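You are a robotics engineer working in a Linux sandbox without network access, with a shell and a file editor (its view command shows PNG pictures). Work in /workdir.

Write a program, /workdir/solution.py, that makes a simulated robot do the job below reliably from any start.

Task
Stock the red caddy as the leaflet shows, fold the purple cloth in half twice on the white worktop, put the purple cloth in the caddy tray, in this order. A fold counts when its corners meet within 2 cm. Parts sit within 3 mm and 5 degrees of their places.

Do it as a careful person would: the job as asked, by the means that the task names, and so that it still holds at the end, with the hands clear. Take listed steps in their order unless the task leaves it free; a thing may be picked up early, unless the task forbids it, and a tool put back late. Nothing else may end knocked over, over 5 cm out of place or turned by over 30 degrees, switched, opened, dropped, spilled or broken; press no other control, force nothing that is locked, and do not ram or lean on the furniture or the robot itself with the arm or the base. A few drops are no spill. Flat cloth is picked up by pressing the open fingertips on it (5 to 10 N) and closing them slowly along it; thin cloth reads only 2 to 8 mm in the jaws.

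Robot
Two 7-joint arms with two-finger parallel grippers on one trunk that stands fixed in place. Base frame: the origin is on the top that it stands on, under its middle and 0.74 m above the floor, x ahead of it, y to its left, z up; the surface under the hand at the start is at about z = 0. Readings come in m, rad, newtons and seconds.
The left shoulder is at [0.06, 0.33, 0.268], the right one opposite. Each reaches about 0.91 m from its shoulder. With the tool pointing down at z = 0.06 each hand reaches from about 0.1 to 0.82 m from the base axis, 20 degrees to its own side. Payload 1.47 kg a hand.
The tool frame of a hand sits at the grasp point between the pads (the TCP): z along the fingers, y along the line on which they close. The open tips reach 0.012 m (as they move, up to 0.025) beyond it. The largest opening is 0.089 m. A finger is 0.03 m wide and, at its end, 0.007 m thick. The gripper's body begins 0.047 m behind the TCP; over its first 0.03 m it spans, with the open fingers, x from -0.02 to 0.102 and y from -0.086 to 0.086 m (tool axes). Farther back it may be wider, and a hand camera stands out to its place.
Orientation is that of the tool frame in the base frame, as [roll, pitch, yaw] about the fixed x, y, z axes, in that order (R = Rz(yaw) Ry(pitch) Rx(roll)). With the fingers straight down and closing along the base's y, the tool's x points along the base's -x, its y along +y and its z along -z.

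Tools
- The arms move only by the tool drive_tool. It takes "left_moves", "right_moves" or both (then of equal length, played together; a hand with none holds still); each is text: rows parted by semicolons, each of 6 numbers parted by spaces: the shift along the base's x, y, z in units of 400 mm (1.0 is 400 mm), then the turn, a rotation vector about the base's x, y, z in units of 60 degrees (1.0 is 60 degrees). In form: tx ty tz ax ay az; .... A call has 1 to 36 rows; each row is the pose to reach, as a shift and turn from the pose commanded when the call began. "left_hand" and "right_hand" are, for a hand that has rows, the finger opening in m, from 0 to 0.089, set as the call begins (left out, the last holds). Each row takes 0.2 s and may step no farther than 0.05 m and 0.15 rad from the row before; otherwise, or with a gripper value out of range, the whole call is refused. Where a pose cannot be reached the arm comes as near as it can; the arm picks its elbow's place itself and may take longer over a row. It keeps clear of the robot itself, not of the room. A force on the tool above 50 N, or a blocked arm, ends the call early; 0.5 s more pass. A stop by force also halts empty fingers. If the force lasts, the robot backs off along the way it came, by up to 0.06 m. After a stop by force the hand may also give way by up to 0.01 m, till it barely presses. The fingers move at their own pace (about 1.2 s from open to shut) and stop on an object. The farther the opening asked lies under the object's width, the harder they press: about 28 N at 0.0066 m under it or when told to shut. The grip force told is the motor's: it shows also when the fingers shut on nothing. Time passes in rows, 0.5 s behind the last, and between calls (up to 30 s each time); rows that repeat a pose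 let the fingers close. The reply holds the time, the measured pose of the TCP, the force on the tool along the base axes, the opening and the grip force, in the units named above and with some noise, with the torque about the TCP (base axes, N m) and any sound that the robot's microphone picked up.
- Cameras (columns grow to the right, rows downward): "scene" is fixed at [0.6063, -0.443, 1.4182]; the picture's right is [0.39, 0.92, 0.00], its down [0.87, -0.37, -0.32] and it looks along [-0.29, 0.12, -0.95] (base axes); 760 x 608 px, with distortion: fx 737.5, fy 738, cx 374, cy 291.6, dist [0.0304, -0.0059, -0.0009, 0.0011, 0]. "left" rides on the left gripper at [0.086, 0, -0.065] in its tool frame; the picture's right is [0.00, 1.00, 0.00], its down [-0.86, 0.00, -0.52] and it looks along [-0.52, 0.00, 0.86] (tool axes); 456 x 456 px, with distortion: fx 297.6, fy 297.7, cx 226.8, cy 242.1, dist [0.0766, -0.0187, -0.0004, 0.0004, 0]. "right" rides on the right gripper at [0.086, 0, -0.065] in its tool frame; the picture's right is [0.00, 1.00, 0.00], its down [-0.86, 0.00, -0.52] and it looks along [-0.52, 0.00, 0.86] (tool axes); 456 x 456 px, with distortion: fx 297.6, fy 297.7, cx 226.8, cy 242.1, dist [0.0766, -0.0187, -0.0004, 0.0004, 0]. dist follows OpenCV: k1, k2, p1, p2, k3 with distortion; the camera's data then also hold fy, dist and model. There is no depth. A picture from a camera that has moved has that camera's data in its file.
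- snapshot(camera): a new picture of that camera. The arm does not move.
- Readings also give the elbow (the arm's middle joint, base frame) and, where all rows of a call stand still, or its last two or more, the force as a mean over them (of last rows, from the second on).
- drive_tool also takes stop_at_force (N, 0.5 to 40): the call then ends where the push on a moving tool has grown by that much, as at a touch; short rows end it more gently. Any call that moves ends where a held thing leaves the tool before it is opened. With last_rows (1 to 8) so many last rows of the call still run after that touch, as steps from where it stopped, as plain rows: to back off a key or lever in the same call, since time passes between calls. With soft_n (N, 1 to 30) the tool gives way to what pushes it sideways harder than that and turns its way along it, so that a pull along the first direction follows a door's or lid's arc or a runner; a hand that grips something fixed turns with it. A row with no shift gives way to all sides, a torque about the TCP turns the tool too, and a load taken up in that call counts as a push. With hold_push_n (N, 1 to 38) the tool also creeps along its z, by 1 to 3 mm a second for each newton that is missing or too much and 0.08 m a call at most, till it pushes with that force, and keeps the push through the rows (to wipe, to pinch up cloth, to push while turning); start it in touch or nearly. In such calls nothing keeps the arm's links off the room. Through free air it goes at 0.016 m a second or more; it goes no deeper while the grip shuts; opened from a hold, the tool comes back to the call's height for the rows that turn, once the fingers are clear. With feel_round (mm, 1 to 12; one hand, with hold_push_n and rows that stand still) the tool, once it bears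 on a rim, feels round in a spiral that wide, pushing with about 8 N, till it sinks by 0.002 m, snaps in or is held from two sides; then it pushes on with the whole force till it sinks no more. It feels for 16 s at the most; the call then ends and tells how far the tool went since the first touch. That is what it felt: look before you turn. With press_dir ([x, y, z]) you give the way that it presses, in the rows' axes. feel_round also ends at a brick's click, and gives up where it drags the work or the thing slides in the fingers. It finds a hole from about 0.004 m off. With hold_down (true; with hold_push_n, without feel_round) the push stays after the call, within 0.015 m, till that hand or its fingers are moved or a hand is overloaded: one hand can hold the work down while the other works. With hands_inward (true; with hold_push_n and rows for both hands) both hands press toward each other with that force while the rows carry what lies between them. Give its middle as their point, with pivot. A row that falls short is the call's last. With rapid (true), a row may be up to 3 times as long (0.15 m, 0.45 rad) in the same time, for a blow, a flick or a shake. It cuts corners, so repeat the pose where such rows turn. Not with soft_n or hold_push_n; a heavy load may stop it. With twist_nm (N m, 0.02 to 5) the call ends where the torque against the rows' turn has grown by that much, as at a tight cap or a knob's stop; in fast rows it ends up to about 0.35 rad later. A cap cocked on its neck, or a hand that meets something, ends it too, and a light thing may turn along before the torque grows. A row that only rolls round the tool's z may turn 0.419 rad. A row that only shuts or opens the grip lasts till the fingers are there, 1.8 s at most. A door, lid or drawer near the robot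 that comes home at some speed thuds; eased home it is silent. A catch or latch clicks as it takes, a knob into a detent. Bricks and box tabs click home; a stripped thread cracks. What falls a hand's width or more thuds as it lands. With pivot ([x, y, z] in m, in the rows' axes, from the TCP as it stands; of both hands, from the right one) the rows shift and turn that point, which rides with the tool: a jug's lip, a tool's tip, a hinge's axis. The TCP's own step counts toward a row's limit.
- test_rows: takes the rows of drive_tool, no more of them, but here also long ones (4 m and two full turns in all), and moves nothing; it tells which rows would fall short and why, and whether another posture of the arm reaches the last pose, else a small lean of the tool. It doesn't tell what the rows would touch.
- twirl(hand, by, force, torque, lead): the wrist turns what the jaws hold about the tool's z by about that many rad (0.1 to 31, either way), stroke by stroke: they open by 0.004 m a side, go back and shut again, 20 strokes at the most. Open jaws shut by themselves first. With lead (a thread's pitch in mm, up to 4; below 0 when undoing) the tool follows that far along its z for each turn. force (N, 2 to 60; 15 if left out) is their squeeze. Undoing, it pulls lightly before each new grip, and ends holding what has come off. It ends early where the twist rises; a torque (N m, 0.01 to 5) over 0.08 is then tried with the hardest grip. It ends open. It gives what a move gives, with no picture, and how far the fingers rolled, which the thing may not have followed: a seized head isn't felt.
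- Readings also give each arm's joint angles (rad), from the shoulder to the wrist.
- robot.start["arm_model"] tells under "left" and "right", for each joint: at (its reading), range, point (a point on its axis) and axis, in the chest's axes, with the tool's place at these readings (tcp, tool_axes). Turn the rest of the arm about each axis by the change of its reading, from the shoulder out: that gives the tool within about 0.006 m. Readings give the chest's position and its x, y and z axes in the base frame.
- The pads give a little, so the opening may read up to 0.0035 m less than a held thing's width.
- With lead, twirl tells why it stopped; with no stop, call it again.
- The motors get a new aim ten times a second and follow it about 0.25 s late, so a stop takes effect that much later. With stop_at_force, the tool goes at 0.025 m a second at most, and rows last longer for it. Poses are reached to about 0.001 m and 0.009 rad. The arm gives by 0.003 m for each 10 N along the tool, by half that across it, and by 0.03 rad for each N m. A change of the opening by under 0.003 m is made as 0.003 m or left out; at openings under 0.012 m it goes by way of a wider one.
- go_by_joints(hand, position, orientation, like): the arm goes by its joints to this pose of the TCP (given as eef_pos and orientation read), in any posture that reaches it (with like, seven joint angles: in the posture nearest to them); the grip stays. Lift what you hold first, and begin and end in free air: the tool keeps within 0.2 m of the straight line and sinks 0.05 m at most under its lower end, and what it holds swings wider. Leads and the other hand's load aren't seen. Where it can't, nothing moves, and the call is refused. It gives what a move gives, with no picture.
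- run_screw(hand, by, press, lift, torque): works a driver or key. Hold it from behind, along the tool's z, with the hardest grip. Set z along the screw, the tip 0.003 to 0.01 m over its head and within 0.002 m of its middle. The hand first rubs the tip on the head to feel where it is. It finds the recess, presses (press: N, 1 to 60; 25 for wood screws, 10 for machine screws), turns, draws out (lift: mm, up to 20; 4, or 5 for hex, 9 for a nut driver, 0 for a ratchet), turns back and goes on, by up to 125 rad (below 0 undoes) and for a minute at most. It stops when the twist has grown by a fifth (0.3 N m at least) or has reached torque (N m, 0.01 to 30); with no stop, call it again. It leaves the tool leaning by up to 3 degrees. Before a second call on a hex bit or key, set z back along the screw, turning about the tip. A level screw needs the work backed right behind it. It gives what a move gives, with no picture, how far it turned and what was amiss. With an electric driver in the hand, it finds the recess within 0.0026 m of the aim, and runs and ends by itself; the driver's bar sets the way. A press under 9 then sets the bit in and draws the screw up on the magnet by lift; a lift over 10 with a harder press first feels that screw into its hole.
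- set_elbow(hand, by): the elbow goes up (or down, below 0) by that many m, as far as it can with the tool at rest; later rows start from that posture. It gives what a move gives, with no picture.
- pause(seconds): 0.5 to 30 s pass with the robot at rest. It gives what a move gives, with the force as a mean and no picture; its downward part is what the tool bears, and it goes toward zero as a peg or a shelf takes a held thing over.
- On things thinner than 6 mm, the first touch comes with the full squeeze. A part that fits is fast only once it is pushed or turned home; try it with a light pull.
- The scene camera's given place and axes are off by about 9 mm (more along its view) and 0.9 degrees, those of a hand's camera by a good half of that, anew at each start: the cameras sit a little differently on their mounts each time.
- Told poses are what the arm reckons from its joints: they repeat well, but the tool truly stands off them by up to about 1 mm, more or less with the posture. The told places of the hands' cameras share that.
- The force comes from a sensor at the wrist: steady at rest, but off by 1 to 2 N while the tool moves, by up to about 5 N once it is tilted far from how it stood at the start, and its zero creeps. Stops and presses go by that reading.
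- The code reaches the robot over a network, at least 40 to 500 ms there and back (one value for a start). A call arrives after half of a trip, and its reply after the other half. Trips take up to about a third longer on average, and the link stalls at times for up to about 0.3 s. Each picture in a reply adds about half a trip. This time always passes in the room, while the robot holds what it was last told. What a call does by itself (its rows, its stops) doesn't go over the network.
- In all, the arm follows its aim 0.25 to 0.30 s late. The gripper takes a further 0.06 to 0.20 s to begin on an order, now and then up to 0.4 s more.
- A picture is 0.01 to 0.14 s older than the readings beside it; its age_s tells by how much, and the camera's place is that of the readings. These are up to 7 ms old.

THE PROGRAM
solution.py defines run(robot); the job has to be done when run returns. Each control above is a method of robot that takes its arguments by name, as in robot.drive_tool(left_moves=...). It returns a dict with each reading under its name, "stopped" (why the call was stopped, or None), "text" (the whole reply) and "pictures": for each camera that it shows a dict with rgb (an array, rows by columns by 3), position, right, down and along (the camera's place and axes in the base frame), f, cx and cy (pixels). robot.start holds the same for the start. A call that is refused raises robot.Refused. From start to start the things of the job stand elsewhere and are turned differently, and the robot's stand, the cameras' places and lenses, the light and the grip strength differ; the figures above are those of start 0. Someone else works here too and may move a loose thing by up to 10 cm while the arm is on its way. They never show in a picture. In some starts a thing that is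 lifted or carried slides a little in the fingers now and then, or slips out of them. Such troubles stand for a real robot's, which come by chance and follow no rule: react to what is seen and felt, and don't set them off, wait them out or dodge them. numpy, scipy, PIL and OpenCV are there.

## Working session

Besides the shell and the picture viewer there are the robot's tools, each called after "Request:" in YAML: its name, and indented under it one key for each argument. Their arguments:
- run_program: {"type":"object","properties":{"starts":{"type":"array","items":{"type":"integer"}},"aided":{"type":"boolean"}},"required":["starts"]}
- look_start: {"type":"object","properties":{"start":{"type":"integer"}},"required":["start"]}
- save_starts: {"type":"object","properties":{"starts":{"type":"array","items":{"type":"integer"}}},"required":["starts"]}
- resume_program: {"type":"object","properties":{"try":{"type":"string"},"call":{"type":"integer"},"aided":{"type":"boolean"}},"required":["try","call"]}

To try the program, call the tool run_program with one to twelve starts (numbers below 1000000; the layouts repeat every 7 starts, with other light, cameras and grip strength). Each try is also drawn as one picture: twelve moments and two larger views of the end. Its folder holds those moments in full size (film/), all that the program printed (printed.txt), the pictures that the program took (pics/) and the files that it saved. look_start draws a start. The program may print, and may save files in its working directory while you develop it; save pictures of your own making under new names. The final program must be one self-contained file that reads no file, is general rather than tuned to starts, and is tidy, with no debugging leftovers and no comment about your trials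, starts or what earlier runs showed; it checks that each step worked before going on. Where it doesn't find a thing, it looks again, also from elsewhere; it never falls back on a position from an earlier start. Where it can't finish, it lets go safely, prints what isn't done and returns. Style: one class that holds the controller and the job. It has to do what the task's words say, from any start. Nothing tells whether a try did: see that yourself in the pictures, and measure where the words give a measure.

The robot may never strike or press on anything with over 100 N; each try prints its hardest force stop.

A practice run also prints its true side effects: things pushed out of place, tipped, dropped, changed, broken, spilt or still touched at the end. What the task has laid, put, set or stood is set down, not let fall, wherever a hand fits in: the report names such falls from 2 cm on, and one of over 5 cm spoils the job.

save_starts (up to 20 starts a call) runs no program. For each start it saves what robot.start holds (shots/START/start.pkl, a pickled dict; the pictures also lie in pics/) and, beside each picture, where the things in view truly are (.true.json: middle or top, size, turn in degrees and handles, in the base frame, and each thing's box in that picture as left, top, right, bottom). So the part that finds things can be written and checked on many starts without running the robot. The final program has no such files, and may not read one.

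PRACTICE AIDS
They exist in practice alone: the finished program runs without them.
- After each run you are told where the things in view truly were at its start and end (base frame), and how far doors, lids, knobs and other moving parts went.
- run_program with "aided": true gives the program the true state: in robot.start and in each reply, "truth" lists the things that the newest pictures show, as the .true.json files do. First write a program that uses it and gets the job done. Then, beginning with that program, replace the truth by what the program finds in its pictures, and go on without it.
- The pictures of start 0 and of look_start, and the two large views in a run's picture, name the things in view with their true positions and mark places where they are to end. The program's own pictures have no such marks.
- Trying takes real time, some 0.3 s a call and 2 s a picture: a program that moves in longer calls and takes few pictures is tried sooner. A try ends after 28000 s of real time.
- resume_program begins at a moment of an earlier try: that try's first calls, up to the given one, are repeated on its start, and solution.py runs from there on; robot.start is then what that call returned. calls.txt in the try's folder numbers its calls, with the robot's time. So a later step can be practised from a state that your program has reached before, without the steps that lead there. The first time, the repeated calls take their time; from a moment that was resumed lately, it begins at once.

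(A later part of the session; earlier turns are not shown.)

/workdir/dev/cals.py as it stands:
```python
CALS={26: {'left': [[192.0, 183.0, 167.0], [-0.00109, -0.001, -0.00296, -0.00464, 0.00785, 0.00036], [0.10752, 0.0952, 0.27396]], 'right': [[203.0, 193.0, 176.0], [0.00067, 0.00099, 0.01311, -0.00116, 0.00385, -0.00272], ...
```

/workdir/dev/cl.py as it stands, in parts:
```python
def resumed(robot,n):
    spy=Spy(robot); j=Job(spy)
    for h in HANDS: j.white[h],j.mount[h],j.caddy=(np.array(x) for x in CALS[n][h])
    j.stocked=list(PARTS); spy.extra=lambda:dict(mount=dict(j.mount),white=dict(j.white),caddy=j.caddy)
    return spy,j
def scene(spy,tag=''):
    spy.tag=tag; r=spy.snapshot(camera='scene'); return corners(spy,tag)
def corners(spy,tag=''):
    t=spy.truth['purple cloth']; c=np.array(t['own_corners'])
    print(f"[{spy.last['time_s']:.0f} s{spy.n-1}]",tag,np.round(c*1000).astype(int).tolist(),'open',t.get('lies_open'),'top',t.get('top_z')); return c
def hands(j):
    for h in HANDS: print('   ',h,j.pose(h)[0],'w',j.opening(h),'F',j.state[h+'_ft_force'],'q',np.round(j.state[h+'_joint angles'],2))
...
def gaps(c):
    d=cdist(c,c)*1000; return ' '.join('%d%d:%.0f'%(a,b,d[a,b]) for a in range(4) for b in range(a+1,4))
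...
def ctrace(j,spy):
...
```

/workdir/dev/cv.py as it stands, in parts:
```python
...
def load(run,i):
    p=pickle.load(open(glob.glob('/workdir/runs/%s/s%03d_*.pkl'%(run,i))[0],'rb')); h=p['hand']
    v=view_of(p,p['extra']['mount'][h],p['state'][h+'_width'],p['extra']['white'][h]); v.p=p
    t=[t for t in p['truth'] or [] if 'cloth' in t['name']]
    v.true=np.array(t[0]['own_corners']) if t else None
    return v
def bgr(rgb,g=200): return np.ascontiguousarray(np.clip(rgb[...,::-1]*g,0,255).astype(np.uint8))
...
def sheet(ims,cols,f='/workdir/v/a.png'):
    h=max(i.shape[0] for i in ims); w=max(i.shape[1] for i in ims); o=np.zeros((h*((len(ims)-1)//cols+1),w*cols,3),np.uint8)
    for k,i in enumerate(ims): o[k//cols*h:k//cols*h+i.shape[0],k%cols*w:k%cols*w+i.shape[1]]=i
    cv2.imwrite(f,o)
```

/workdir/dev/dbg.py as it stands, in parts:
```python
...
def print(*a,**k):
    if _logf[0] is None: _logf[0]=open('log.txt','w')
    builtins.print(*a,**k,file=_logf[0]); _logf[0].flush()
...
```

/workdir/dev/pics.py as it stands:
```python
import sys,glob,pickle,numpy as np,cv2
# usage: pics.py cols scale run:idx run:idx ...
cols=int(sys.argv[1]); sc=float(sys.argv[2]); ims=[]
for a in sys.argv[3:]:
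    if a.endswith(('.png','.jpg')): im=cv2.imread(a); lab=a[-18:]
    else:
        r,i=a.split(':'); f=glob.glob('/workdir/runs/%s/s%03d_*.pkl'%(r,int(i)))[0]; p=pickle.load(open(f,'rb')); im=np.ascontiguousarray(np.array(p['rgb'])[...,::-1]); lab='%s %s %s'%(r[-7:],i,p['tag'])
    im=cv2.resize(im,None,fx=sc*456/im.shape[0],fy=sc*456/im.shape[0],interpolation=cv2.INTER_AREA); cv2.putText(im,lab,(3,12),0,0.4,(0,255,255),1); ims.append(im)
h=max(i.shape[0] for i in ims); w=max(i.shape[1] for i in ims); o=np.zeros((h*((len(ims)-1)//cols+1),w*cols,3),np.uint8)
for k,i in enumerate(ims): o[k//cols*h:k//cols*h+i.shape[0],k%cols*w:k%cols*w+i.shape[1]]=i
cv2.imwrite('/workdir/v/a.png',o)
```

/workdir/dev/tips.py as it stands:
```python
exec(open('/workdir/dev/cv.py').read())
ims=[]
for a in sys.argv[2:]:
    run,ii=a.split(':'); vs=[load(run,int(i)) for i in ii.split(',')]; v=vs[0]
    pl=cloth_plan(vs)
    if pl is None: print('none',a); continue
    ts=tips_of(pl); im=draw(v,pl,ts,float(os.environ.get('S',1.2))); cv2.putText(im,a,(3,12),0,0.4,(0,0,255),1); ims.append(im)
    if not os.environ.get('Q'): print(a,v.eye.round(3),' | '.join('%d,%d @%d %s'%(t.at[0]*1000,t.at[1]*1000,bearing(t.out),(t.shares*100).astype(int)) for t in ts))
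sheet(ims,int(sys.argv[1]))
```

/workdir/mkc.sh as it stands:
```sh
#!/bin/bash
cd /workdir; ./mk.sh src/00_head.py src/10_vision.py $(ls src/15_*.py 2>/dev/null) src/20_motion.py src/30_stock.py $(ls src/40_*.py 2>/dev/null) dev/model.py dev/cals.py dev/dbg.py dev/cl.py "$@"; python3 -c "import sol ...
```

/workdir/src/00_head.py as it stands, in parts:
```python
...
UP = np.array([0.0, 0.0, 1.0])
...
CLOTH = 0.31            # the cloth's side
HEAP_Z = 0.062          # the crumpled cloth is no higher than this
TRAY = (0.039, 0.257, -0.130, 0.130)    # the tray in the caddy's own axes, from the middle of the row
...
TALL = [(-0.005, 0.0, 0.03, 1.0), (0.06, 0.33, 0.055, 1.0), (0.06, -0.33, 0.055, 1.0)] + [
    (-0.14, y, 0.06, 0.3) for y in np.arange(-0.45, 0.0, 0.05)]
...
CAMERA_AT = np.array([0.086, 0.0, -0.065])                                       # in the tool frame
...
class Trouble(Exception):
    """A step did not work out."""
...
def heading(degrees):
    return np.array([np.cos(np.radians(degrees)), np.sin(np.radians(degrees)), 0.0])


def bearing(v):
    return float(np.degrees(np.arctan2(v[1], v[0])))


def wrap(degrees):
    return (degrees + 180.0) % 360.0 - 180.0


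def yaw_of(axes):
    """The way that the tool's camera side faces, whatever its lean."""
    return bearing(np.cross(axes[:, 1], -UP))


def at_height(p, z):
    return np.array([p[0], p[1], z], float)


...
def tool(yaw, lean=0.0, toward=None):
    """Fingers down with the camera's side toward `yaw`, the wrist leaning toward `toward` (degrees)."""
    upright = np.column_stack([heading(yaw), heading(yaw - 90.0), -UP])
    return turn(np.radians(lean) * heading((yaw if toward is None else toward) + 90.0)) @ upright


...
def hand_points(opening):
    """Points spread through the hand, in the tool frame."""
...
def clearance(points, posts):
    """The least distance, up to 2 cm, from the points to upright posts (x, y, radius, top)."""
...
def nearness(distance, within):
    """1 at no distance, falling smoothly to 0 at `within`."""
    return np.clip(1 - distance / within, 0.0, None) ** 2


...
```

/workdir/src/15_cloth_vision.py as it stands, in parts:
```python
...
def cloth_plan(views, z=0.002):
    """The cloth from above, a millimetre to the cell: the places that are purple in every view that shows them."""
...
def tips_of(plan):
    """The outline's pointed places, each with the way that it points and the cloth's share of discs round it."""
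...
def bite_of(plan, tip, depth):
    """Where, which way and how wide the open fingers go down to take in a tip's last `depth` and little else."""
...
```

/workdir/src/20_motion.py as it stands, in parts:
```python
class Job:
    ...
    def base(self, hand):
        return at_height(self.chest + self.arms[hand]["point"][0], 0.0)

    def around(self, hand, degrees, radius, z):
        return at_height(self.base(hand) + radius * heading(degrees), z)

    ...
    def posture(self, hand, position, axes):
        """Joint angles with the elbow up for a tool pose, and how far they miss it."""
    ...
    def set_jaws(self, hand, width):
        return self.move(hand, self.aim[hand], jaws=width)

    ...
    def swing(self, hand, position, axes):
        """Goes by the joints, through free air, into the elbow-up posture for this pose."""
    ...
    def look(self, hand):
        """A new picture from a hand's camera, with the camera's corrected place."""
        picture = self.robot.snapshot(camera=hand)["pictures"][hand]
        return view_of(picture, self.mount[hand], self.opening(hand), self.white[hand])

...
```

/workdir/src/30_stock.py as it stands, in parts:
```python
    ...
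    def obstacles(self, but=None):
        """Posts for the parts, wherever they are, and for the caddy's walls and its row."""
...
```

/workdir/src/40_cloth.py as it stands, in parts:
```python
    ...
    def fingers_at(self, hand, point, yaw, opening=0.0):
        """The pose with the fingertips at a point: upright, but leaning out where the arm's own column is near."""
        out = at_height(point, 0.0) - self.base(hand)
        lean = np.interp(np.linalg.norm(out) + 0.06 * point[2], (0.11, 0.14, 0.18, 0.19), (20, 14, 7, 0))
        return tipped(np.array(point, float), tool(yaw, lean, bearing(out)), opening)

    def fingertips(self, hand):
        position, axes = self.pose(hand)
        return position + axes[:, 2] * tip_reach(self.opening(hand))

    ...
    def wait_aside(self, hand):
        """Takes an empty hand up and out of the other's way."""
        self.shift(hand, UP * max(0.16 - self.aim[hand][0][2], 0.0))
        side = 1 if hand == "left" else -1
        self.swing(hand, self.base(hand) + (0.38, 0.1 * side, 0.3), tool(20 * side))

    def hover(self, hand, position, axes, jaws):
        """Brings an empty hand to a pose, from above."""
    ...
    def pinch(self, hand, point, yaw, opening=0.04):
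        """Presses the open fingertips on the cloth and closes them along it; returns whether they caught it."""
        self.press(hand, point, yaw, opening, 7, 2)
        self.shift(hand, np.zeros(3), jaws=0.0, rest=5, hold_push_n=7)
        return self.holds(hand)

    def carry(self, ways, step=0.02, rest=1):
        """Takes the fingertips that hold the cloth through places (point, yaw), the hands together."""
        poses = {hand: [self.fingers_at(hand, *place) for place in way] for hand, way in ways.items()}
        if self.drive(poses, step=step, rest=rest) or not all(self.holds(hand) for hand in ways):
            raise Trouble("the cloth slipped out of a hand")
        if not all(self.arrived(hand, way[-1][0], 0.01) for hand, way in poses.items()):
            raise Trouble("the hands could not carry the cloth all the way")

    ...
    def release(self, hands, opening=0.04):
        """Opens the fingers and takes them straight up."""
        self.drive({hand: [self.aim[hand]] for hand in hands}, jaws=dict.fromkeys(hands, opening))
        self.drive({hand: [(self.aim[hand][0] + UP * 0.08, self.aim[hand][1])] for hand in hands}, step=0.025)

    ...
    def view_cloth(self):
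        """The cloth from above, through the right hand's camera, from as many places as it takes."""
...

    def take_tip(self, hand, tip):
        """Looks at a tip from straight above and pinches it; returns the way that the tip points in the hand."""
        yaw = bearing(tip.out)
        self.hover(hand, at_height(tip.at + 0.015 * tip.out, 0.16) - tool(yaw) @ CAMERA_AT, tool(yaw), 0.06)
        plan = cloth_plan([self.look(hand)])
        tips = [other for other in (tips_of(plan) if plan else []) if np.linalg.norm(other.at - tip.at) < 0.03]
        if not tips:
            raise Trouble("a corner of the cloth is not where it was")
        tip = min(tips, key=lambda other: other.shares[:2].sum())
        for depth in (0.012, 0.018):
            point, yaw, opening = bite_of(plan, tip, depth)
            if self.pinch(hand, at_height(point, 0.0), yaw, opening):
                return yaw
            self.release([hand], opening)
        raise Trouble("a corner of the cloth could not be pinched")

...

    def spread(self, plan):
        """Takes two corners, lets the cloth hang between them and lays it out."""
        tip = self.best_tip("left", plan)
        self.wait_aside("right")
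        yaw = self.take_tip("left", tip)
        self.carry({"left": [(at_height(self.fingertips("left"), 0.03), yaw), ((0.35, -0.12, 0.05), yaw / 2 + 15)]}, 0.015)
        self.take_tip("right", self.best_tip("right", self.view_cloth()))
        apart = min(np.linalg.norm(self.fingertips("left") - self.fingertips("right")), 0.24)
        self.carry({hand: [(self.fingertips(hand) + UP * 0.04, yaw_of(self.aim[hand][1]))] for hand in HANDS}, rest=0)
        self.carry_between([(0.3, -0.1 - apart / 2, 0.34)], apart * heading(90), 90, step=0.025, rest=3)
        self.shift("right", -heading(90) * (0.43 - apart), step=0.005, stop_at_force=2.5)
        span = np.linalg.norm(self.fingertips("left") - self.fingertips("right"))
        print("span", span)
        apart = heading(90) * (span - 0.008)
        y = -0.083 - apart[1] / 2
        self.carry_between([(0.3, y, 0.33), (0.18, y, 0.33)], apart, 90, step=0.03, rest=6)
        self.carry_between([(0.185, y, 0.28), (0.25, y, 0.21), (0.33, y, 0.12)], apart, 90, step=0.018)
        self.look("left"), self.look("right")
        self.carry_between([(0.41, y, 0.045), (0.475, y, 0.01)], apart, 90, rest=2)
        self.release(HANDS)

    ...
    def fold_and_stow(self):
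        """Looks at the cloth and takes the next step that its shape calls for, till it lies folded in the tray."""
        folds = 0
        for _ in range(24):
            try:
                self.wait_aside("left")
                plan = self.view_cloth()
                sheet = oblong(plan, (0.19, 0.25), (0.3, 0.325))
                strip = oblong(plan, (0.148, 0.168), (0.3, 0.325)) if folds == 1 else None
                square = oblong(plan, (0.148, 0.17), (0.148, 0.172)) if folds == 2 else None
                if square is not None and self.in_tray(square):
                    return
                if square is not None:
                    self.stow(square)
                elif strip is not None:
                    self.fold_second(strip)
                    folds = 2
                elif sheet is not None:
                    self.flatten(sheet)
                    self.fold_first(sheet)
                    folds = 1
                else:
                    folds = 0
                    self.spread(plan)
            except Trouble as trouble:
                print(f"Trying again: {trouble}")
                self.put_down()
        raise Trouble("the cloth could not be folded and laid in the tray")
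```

```bash
cd /workdir; python3 - <<'E'
s=open('src/40_cloth.py').read()
s=s.replace('''np.interp(np.linalg.norm(out) + 0.06 * point[2], (0.11, 0.14, 0.18, 0.19), (20, 14, 7, 0))''','''np.interp(np.linalg.norm(out) + 0.2 * point[2], (0.12, 0.2, 0.204), (23, 7, 0))''')
s=s.replace('''        side = 1 if hand == "left" else -1
        self.swing(hand, self.base(hand) + (0.38, 0.1 * side, 0.3), tool(20 * side))
''','''        way = 10.0 if hand == "left" else -55.0
        self.swing(hand, self.around(hand, way, 0.42, 0.3), tool(way))

    def fits(self, hand, position, axes):
        """Whether the arm reaches a pose, with room for the hand and with the wrist free to turn outward."""
        roll = wrap(yaw_of(axes) - bearing(position - self.base(hand))) * (1 if hand == "left" else -1)
        return (-85 < roll < 165 and self.posture(hand, position, axes)[1] < 0.012
                and (hand == "right" or np.linalg.norm((position - self.base("right"))[:2]) > 0.19)
                and clearance(hand_points(0.04) @ axes.T + position, self.obstacles() + TALL) > 0.003)
''')
a=s.index('    def take_tip'); b=s.index('    def spread')
s=s[:a]+'''    def way_in(self, hand, point, yaw):
        """`yaw` or its opposite, whichever lets the hand pinch at a point; None if neither does."""
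        return next((way for way in (yaw, yaw + 180) if self.fits(hand, *self.fingers_at(hand, point, way))), None)

    def best_tip(self, hand, plan):
        """Of the tips that the hand gets at, the most like a corner, or None."""
        def cost(tip):
            off = tip.shares - CORNER_SHARES
            return (np.maximum(off, -off / 2) @ (0.5, 1.0, 0.5)
                    + 2 * max(0.21 - np.linalg.norm(tip.at - self.base(hand)), 0.0)
                    + sum(0.2 * nearness(np.linalg.norm(tip.at - at), 0.05) for at in self.tried))

        tip = next((tip for tip in sorted(tips_of(plan), key=cost)
                    if self.way_in(hand, tip.at - 0.02 * tip.out, bearing(tip.out)) is not None), None)
        self.tried += [] if tip is None else [tip.at]
        return tip

    def take_tip(self, hand, tip):
        """Looks at a tip from straight above and pinches it."""
        for side in bearing(tip.out) + np.array([0, 45, -45, 90, -90, 135, -135, 180]):
            over = at_height(tip.at + 0.015 * heading(side), 0.16) - tool(side) @ CAMERA_AT, tool(side)
            if self.fits(hand, *over):
                self.hover(hand, *over, 0.06)
                break
        plan = cloth_plan([self.look(hand)])
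        tips = [other for other in (tips_of(plan) if plan else []) if np.linalg.norm(other.at - tip.at) < 0.03]
        if not tips:
            raise Trouble("a corner of the cloth is not where it was")
        tip = min(tips, key=lambda other: other.shares[:2].sum())
        for depth in (0.012, 0.018):
            point, yaw, opening = bite_of(plan, tip, depth)
            yaw = self.way_in(hand, point, yaw)
            if yaw is not None and self.pinch(hand, at_height(point, 0.0), yaw, opening):
                return
            self.release([hand], opening)
        raise Trouble("a corner of the cloth could not be pinched")

'''+s[b:]
s=s.replace('''        yaw = self.take_tip("left", tip)
        self.carry({"left": [(at_height(self.fingertips("left"), 0.03), yaw), ((0.35, -0.12, 0.05), yaw / 2 + 15)]}, 0.015)
''','''        self.take_tip("left", tip)
        self.carry({"left": [(self.fingertips("left") + UP * 0.03, yaw_of(self.aim["left"][1])),
                             ((0.35, -0.12, 0.05), 10)]}, 0.015)
''')
s=s.replace("        folds = 0\n        for _ in range(24)","        folds, self.tried = 0, []\n        for _ in range(24)")
open('src/40_cloth.py','w').write(s)
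s=open('src/00_head.py').read()
s=s.replace('''HEAP_Z = 0.062 ''','''CORNER_SHARES = np.array([0.33, 0.27, 0.26])    # how much of small discs round a flat corner is cloth
HEAP_Z = 0.062 ''')
open('src/00_head.py','w').write(s)
E
cat > dev/c13.py <<'E'
def run(robot):
    spy,j=resumed(robot,27); spy.limit=1100
    ctrace(j,spy)
    def stop(): hands(j); raise TimeoutError('first trouble')
    j.put_down=stop
    try: j.fold_and_stow()
    except (Trouble,TimeoutError) as e: print('GAVE UP',e)
    print('real',time.time()-spy.t0)
E
./mkc.sh dev/c13.py
```

```text
(no output)
```

Request:
resume_program:
  try: "011_start27"
  call: 100
  aided: true

```text
start 27: the program ran to its end; ended at 291 s after 60 calls; force stops 0; side effects: none; picture: runs/038_start27/film.png
truly, at the start (base frame, m): cleaner can middle [0.228, -0.463, 0.067], turned 131.0 degrees; dye can middle [0.075, -0.676, 0.067], turned 136.0 degrees; developer can middle [0.033, -0.518, 0.067], turned 167.0 degrees; pocket lamp middle [0.115, -0.518, 0.052], turned 96.0 degrees; marking crayon middle [0.355, -0.521, 0.043], turned 116.0 degrees; purple cloth middle [0.227, -0.266, 0.019], its own corners [[0.198, -0.319, 0.001], [0.143, -0.22, 0.001], [0.334, -0.242, 0.001], [0.223, -0.389, 0.002]], 28% lying open; white worktop top [0.044, -0.24, 0.0], turned 90.0 degrees; caddy tray top [0.254, 0.095, 0.004], turned 90.0 degrees; clipboard middle [-0.148, -0.73, 0.009], turned 94.0 degrees; red caddy middle [0.217, 0.095, 0.021], turned 90.0 degrees
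truly, at the end (base frame, m): cleaner can middle [0.107, -0.003, 0.071], turned 179.0 degrees; dye can middle [0.108, 0.058, 0.071], turned -62.0 degrees; developer can middle [0.108, 0.157, 0.071], turned -50.0 degrees; pocket lamp middle [0.108, 0.108, 0.056], turned -100.0 degrees; purple cloth middle [0.393, -0.188, -0.053], its own corners [[0.268, -0.318, 0.001], [0.351, -0.053, 0.003], [0.408, -0.079, -0.21], [0.408, -0.322, -0.169]], 36% lying open; caddy tray top [0.254, 0.095, 0.004], turned 90.0 degrees; red caddy middle [0.217, 0.095, 0.021], turned 90.0 degrees
```

```bash
cd /workdir; cut -c1-200 runs/038_start27/log.txt | head -70
```

```text
[190 s0] view [[198, -319, 1], [143, -220, 1], [334, -242, 1], [223, -389, 2]] open 0.28 top 0.061
     01:113 02:156 03:74 12:192 13:187 23:184
     quad [[162, -316], [301, -418], [329, -192], [119, -202]] [122. 172. 227. 210.] stray 0.0242
     pinch left [ 0.3403 -0.2382  0.    ] yaw -26 0.03 w 0.0039 [ 0.3412 -0.2399  0.028 ]
[211 s1] take_tip left view -> None
[218 s2] view [[178, -318, 1], [137, -233, 4], [331, -146, 15], [368, -357, 2]] open 0.44 top 0.062
     01:94 02:231 03:194 12:213 13:262 23:215
     quad [[130, -209], [158, -315], [391, -368], [339, -82]] [244. 110. 238. 291.] stray 0.0309
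     pinch right [ 0.3536 -0.3422  0.    ] yaw -48 0.04 w 0.0024 [ 0.3547 -0.3421  0.0264]
[230 s3] take_tip right view -> None
span 0.23862906013348423
[251 s5] spread view -> None
[259 s6] view [[215, -316, 1], [260, -133, 20], [426, -76, -139], [411, -329, -115]] open 0.45 top 0.029
     01:189 02:349 03:228 12:237 13:282 23:255
     quad [[209, -315], [410, -331], [424, -99], [268, -96]] [227. 202. 232. 156.] stray 0.0172
     pinch left [ 0.4235 -0.098   0.    ] yaw 89 0.04 w 0.0 [ 0.4264 -0.0978  0.013 ]
     pinch left [ 0.4233 -0.104   0.    ] yaw 89 0.04 w 0.0 [ 0.4229 -0.1045  0.0215]
[291] take_tip TROUBLE a corner of the cloth could not be pinched
[291] spread TROUBLE a corner of the cloth could not be pinched
Trying again: a corner of the cloth could not be pinched
    left [ 0.4201 -0.1045  0.0977] w 0.0399 F [0.1, 0.1, -0.2] q [ 0.99  0.47 -0.13  1.81  0.08  0.87  2.37]
    right [ 0.3008 -0.6743  0.3   ] w 0.0885 F [0.5, -0.4, -0.1] q [-0.92 -0.2  -0.03  2.04 -0.    1.3  -0.  ]
GAVE UP first trouble
real 363.7554666996002
```

```bash
cd /workdir; python3 dev/tips.py 4 038_start27:{1,2,3,6}; cp v/a.png v/b.png; python3 dev/pics.py 4 0.8 038_start27:{1,4,5,6}; python3 -c "
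import cv2,numpy as np
a,b=cv2.imread('v/b.png'),cv2.imread('v/a.png'); w=max(a.shape[1],b.shape[1]); cv2.imwrite('v/a.png',np.vstack([np.pad(x,((0,0),(0,w-x.shape[1]),(0,0))) for x in (a,b)]))"
```

```text
038_start27:1 [ 0.348 -0.253  0.158] 335,-240 @-60 [30 21 30]
038_start27:2 [ 0.374 -0.235  0.348] 366,-356 @-48 [33 27 26] | 337,-130 @66 [34 31 36] | 290,-93 @90 [28 24 22]
038_start27:3 [ 0.378 -0.365  0.161] 367,-356 @-47 [30 26 26] | 92,-167 @153 [36 34 35]
038_start27:6 [ 0.374 -0.235  0.348] 215,-312 @-145 [32 28 26] | 412,-327 @-42 [39 31 27] | 439,-137 @5 [22 30 31] | 411,-93 @50 [34 28 30] | 274,-90 @120 [33 31 28] | 254,-130 @158 [30 32 39]
```

View /workdir/v/a.png

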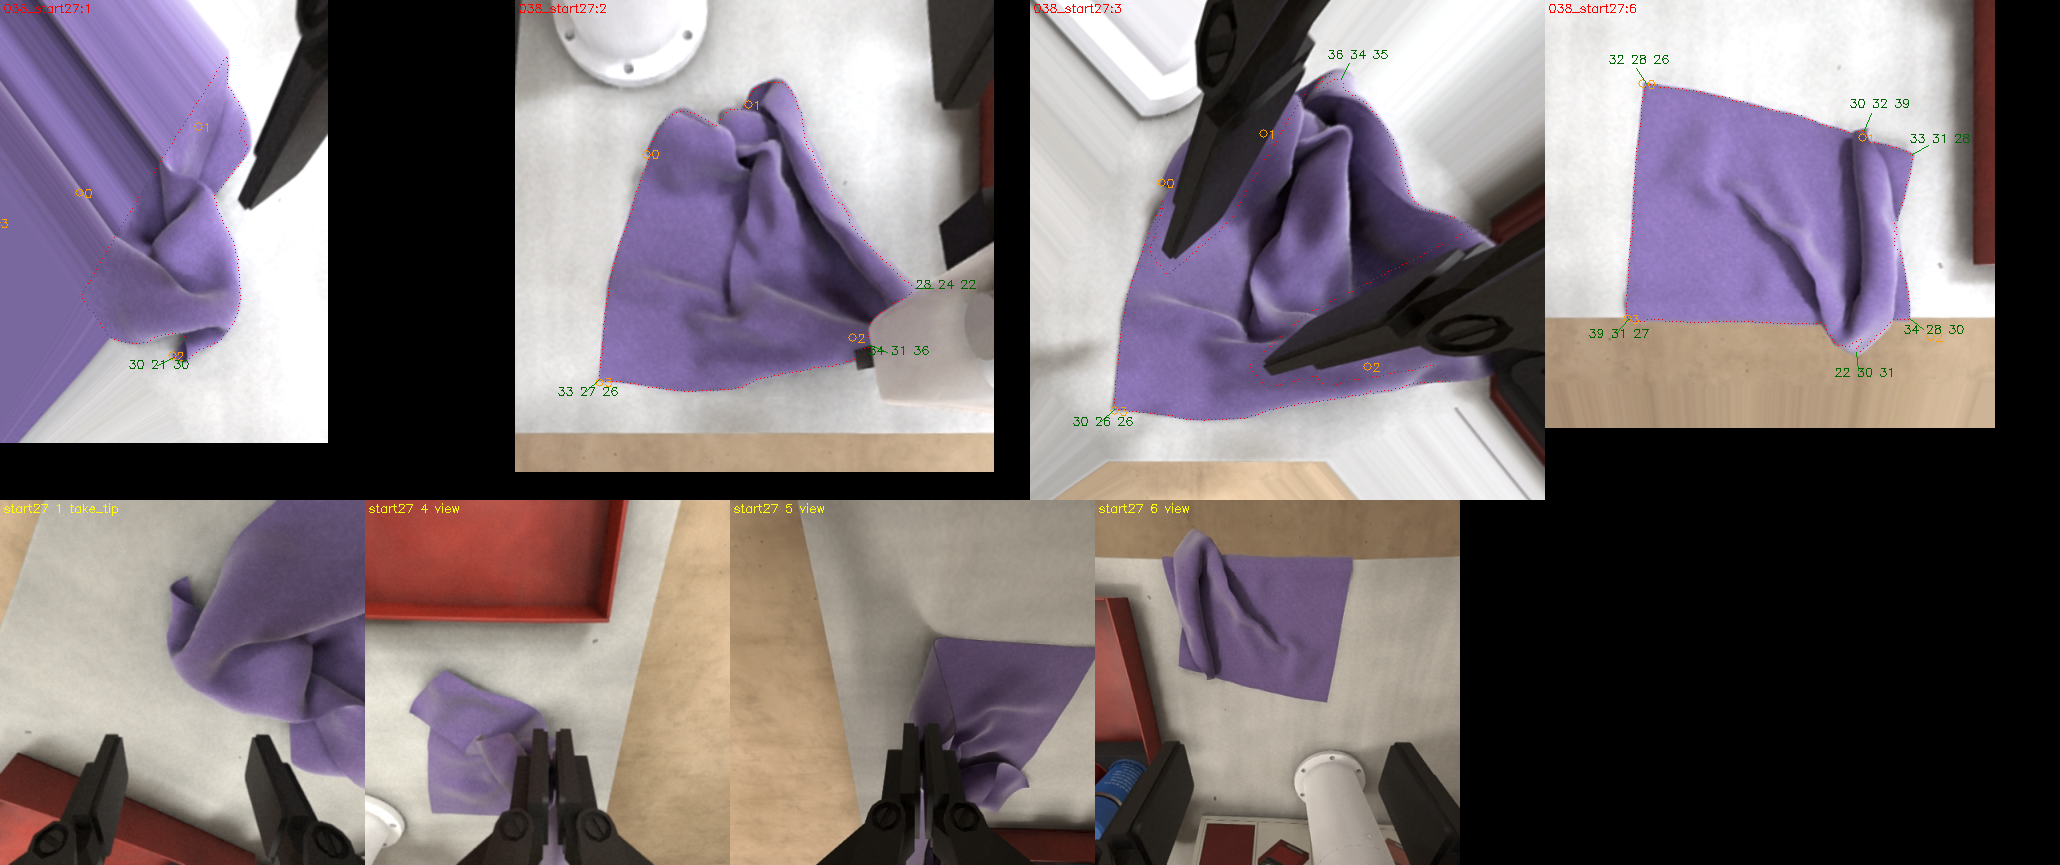

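```bash
cd /workdir; cat >> dev/cl.py <<'E'
def lview(j,spy,tag):
    j.swing('left',np.array([0.3,-0.2,0.27]),tool(0,-8)); j.set_jaws('left',0.089); spy.tag=tag; v=j.look('left'); print('   ',gaps(corners(spy,tag))); return v
E
cat > dev/c14.py <<'E'
def run(robot):
    spy,j=resumed(robot,27); spy.limit=900
    ctrace(j,spy)
    j.wait_aside('left'); pl=j.view_cloth()
    t=min(tips_of(pl),key=lambda t:np.linalg.norm(t.at-(0.222,-0.388,0)))
    j.take_tip('right',t)
    j.carry({'right':[(j.fingertips('right')+UP*0.04,yaw_of(j.aim['right'][1])),((0.30,-0.55,0.06),-90)]}); lview(j,spy,'drag1')
    j.carry({'right':[((0.30,-0.63,0.06),-90)]}); lview(j,spy,'drag2'); j.wait_aside('left')
    j.carry({'right':[((0.30,-0.45,0.25),-90),((0.30,-0.3,0.46),-90),((0.30,-0.08,0.46),-90)]},step=0.03,rest=6); scene(spy,'hang')
    j.carry({'right':[((0.30,-0.12,0.40),-90),((0.30,-0.25,0.26),-90),((0.30,-0.42,0.11),-90),((0.30,-0.56,0.04),-90)]},step=0.02,rest=1); lview(j,spy,'laid')
    print('real',time.time()-spy.t0)
E
./mkc.sh dev/c14.py
```

```text
(no output)
```

Request:
resume_program:
  try: "011_start27"
  call: 100
  aided: true

```text
start 27: the program crashed; ended at 215 s after 21 calls; force stops 0; side effects: none; picture: runs/039_start27/film.png
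truly, at the start (base frame, m): cleaner can middle [0.228, -0.463, 0.067], turned 131.0 degrees; dye can middle [0.075, -0.676, 0.067], turned 136.0 degrees; developer can middle [0.033, -0.518, 0.067], turned 167.0 degrees; pocket lamp middle [0.115, -0.518, 0.052], turned 96.0 degrees; marking crayon middle [0.355, -0.521, 0.043], turned 116.0 degrees; purple cloth middle [0.227, -0.266, 0.019], its own corners [[0.198, -0.319, 0.001], [0.143, -0.22, 0.001], [0.334, -0.242, 0.001], [0.223, -0.389, 0.002]], 28% lying open; white worktop top [0.044, -0.24, 0.0], turned 90.0 degrees; caddy tray top [0.254, 0.095, 0.004], turned 90.0 degrees; clipboard middle [-0.148, -0.73, 0.009], turned 94.0 degrees; red caddy middle [0.217, 0.095, 0.021], turned 90.0 degrees
truly, at the end (base frame, m): cleaner can middle [0.107, -0.003, 0.071], turned 179.0 degrees; dye can middle [0.108, 0.058, 0.071], turned -62.0 degrees; developer can middle [0.108, 0.157, 0.071], turned -50.0 degrees; pocket lamp middle [0.108, 0.108, 0.056], turned -100.0 degrees; marking crayon middle [0.107, 0.204, 0.047], turned 67.0 degrees; purple cloth middle [0.227, -0.265, 0.02], its own corners [[0.198, -0.319, 0.001], [0.143, -0.22, 0.001], [0.334, -0.242, 0.002], [0.212, -0.38, 0.003]], 27% lying open; white worktop top [0.044, -0.24, 0.0], turned 90.0 degrees; caddy tray top [0.254, 0.095, 0.004], turned 90.0 degrees; leaflet middle [-0.132, -0.293, 0.133], turned 86.0 degrees
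Traceback (most recent call last):
  File "solution.py", line 1645, in run
    j.take_tip('right',t)
    ~~~~~~~~~~^^^^^^^^^^^
  File "solution.py", line 1553, in g
    try: r=f(*a,**k)
           ~^^^^^^^^
  File "solution.py", line 1392, in take_tip
    raise Trouble("a corner of the cloth could not be pinched")
<run_path>.Trouble: a corner of the cloth could not be pinched
```

```bash
cd /workdir; cut -c1-200 runs/039_start27/log.txt | head -70; python3 dev/tips.py 3 039_start27:{2,3,5}
```

```text
[189 s0] view [[198, -319, 1], [143, -220, 1], [334, -242, 1], [223, -389, 2]] open 0.28 top 0.061
     01:113 02:156 03:74 12:192 13:187 23:184
     quad [[158, -313], [302, -418], [328, -191], [120, -204]] [116. 178. 228. 208.] stray 0.0243
     pinch right [ 0.2341 -0.3731  0.    ] yaw -127 0.04 w 0.0 [ 0.2312 -0.3824  0.0268]
     pinch right [ 0.2378 -0.3683  0.    ] yaw -127 0.04 w 0.0 [ 0.2343 -0.3786  0.0269]
[215] take_tip TROUBLE a corner of the cloth could not be pinchedTraceback (most recent call last):
  File "/workdir/dev/tips.py", line 4, in <module>
    run,ii=a.split(':'); vs=[load(run,int(i)) for i in ii.split(',')]; v=vs[0]
                             ~~~~^^^^^^^^^^^^
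  File "<string>", line 8, in load
IndexError: list index out of range
```

View /workdir/v/a.png

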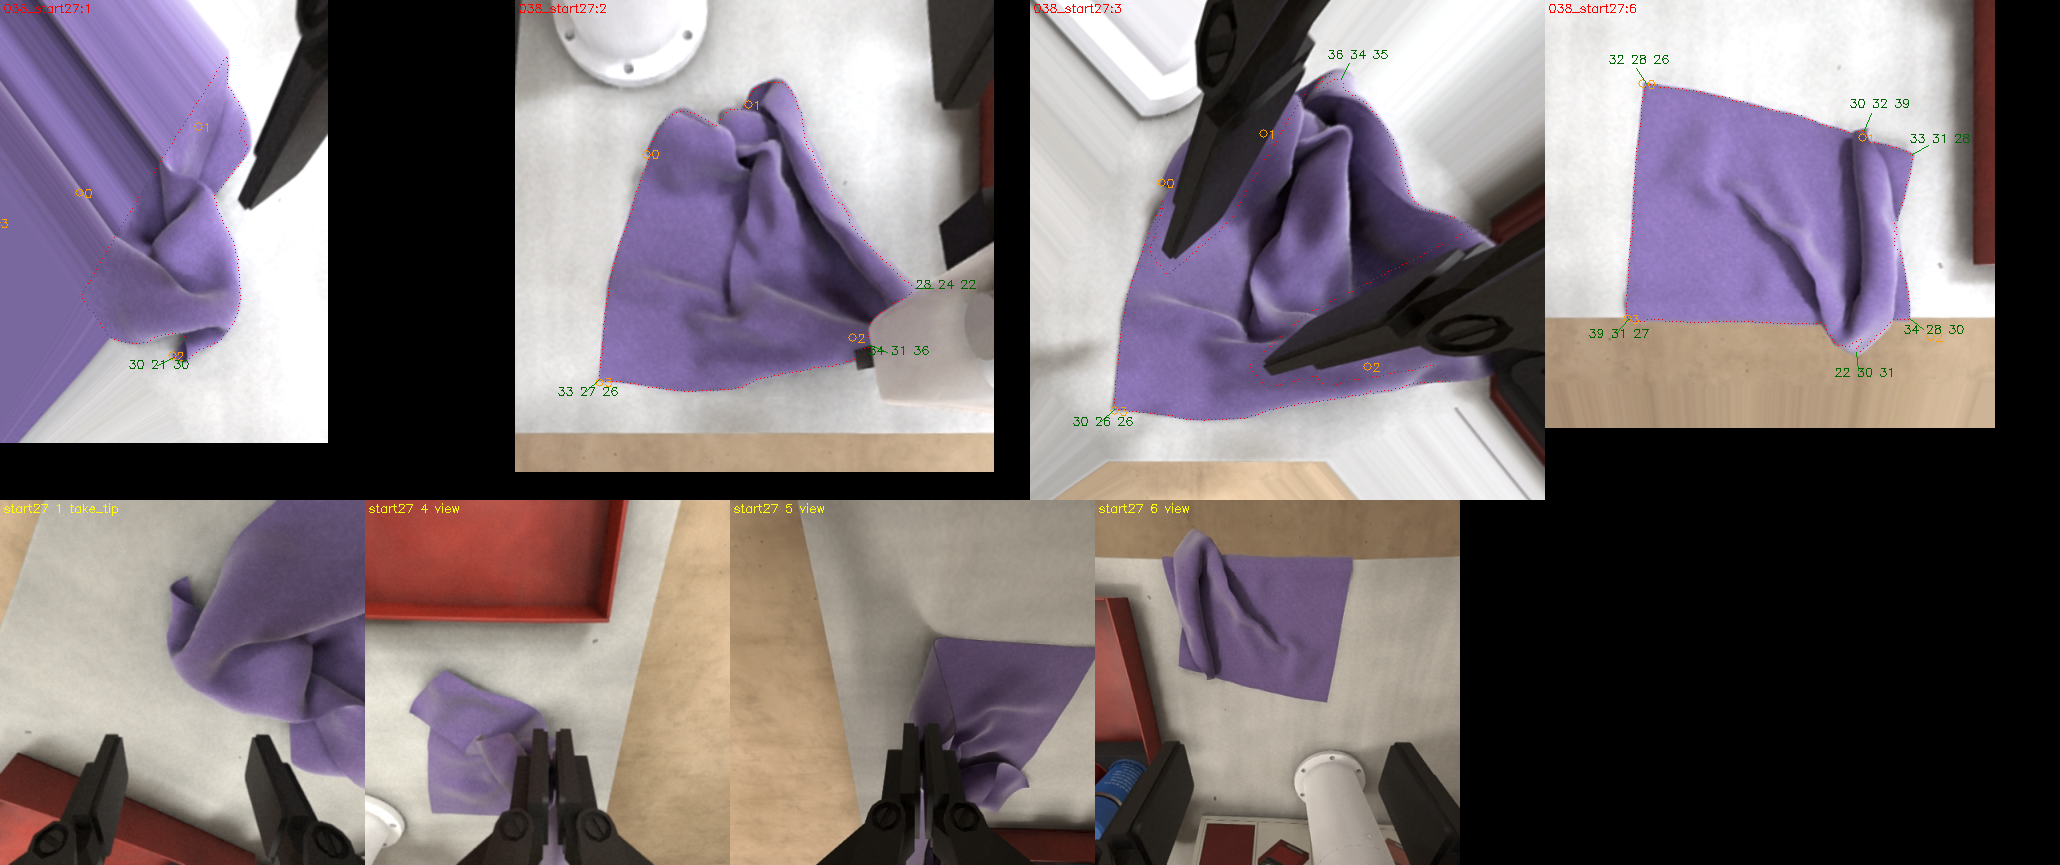

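```bash
cd /workdir; sed -n 116,130p runs/038_start27/calls.txt | cut -c1-60; cat > dev/c14.py <<'E'
def run(robot):
    spy,j=resumed(robot,27); spy.limit=900
    ctrace(j,spy); hands(j)
    j.release(['left']); j.wait_aside('left')
    j.carry({'right':[(j.fingertips('right')+UP*0.04,yaw_of(j.aim['right'][1])),((0.32,-0.55,0.06),-90)]}); lview(j,spy,'drag1'); j.wait_aside('left')
    j.carry({'right':[((0.30,-0.45,0.25),-90),((0.30,-0.3,0.46),-90),((0.30,-0.08,0.46),-90)]},step=0.03,rest=6); scene(spy,'hang')
    j.carry({'right':[((0.30,-0.12,0.40),-90),((0.30,-0.25,0.26),-90),((0.30,-0.42,0.11),-90),((0.30,-0.56,0.04),-90)]},step=0.02,rest=1); lview(j,spy,'laid')
    print('real',time.time()-spy.t0)
E
./mkc.sh dev/c14.py
```

```text
116 214.5 s drive_tool
117 215.4 s drive_tool
118 217.9 s go_by_joints
119 218.1 s snapshot
120 219.2 s drive_tool
121 220.7 s go_by_joints
122 221.9 s drive_tool
123 222.1 s snapshot
124 223.7 s drive_tool
125 225.3 s drive_tool
126 226.7 s drive_tool
127 230.2 s drive_tool
128 231.6 s drive_tool
129 235.5 s drive_tool
130 237.1 s drive_tool
```

Request:
resume_program:
  try: "038_start27"
  call: 127
  aided: true

```text
start 27: the program ran to its end; ended at 271 s after 16 calls; force stops 0; side effects: wiping cloth is still touched; picture: runs/040_start27/film.png
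truly, at the start (base frame, m): cleaner can middle [0.228, -0.463, 0.067], turned 131.0 degrees; dye can middle [0.075, -0.676, 0.067], turned 136.0 degrees; developer can middle [0.033, -0.518, 0.067], turned 167.0 degrees; pocket lamp middle [0.115, -0.518, 0.052], turned 96.0 degrees; marking crayon middle [0.355, -0.521, 0.043], turned 116.0 degrees; purple cloth middle [0.227, -0.266, 0.019], its own corners [[0.198, -0.319, 0.001], [0.143, -0.22, 0.001], [0.334, -0.242, 0.001], [0.223, -0.389, 0.002]], 28% lying open; white worktop top [0.044, -0.24, 0.0], turned 90.0 degrees; caddy tray top [0.254, 0.095, 0.004], turned 90.0 degrees; clipboard middle [-0.148, -0.73, 0.009], turned 94.0 degrees; red caddy middle [0.217, 0.095, 0.021], turned 90.0 degrees
truly, at the end (base frame, m): cleaner can middle [0.107, -0.003, 0.071], turned 179.0 degrees; dye can middle [0.108, 0.058, 0.071], turned -62.0 degrees; developer can middle [0.108, 0.157, 0.071], turned -50.0 degrees; pocket lamp middle [0.108, 0.108, 0.056], turned -100.0 degrees; marking crayon middle [0.107, 0.204, 0.047], turned 67.0 degrees; purple cloth middle [0.304, -0.366, 0.015], its own corners [[0.268, -0.325, 0.001], [0.296, -0.16, 0.001], [0.328, -0.312, 0.006], [0.299, -0.577, 0.048]], 47% lying open; white worktop top [0.044, -0.24, 0.0], turned 90.0 degrees; caddy tray top [0.254, 0.095, 0.004], turned 90.0 degrees; red caddy middle [0.217, 0.095, 0.021], turned 90.0 degrees
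```

```bash
cd /workdir; cut -c1-200 runs/040_start27/log.txt | head -70; python3 dev/tips.py 3 040_start27:{0,2}
```

```text
    left [ 0.3487 -0.1182  0.0704] w 0.0036 F [0.2, -0.2, -0.3] q [ 1.18  0.43 -0.19  1.97  0.11  0.76  1.1 ]
    right [ 0.3548 -0.3421  0.0262] w 0.0024 F [-0.4, 0.1, 5.1] q [ 0.04 -0.1  -0.08  2.87 -0.01  0.37  0.8 ]
[246 s0] drag1 [[155, -358, 2], [185, -272, 25], [402, -293, 3], [319, -567, 68]] open 0.57 top 0.071
    01:94 02:255 03:274 12:219 13:327 23:294
[258 s1] hang [[288, -83, 195], [311, -5, 81], [305, -73, 195], [299, -97, 468]] open 0.17 top 0.469
[271 s2] laid [[268, -325, 1], [296, -160, 1], [328, -312, 6], [299, -577, 48]] open 0.47 top 0.053
    01:167 02:62 03:258 12:155 13:420 23:270
real 146.05456280708313
040_start27:0 [ 0.379 -0.197  0.346] 428,-304 @30 [36 32 29] | 404,-294 @95 [34 33 36] | 214,-245 @84 [36 34 36]
040_start27:2 [ 0.38  -0.196  0.345] 213,-367 @-136 [40 36 34] | 300,-161 @83 [42 36 31]
```

View /workdir/v/a.png

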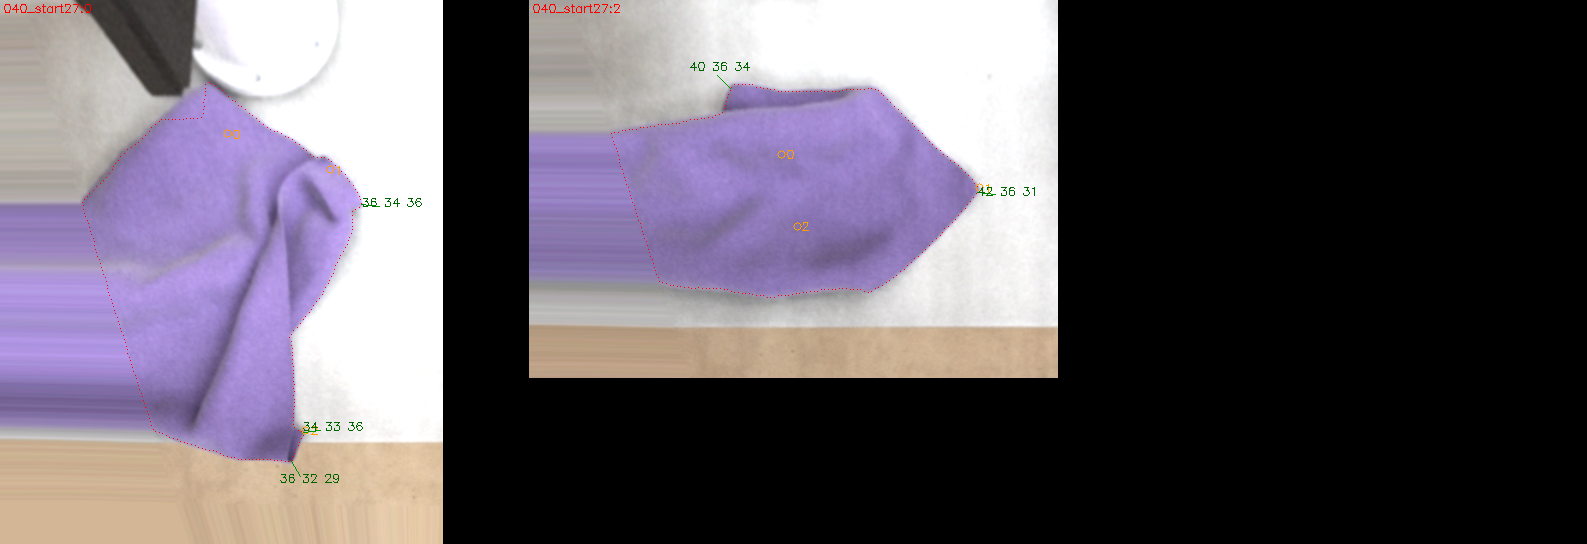

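```bash
cd /workdir; cat > /tmp/a.py <<'E'
exec(open('/workdir/dev/cv.py').read())
ims=[]
for run,i in (('038_start27',1),('022_start27',1)):
    v=load(run,i); im=plan(v,(0.28,-0.29),(0.38,-0.19),0.0002)
    for c,yaw,col in (((0.3412,-0.2399),-26,(0,0,255)),((0.3455,-0.2372),-5,(0,200,0))):
        for s in (-1,1):
            pts=[np.array(c)+a*heading(yaw)[:2]+s*b*heading(yaw+90)[:2] for a,b in ((-.015,.015),(.015,.015),(.015,.022),(-.015,.022))]
            cv2.polylines(im,[np.int32([((p[1]+0.29)/0.0002,(p[0]-0.28)/0.0002) for p in pts])],True,col)
    ims.append(im)
p=pickle.load(open(glob.glob('runs/040_start27/s001*')[0],'rb')); ims.append(cv2.resize(np.ascontiguousarray(np.array(p['rgb'])[100:400,400:700,::-1]),(500,500)))
for i in (2,3,4):
    v=load('022_start27',i); ims.append(bgr(v.rgb,240))
sheet(ims,3)
E
python3 /tmp/a.py
```

```text
(no output)
```

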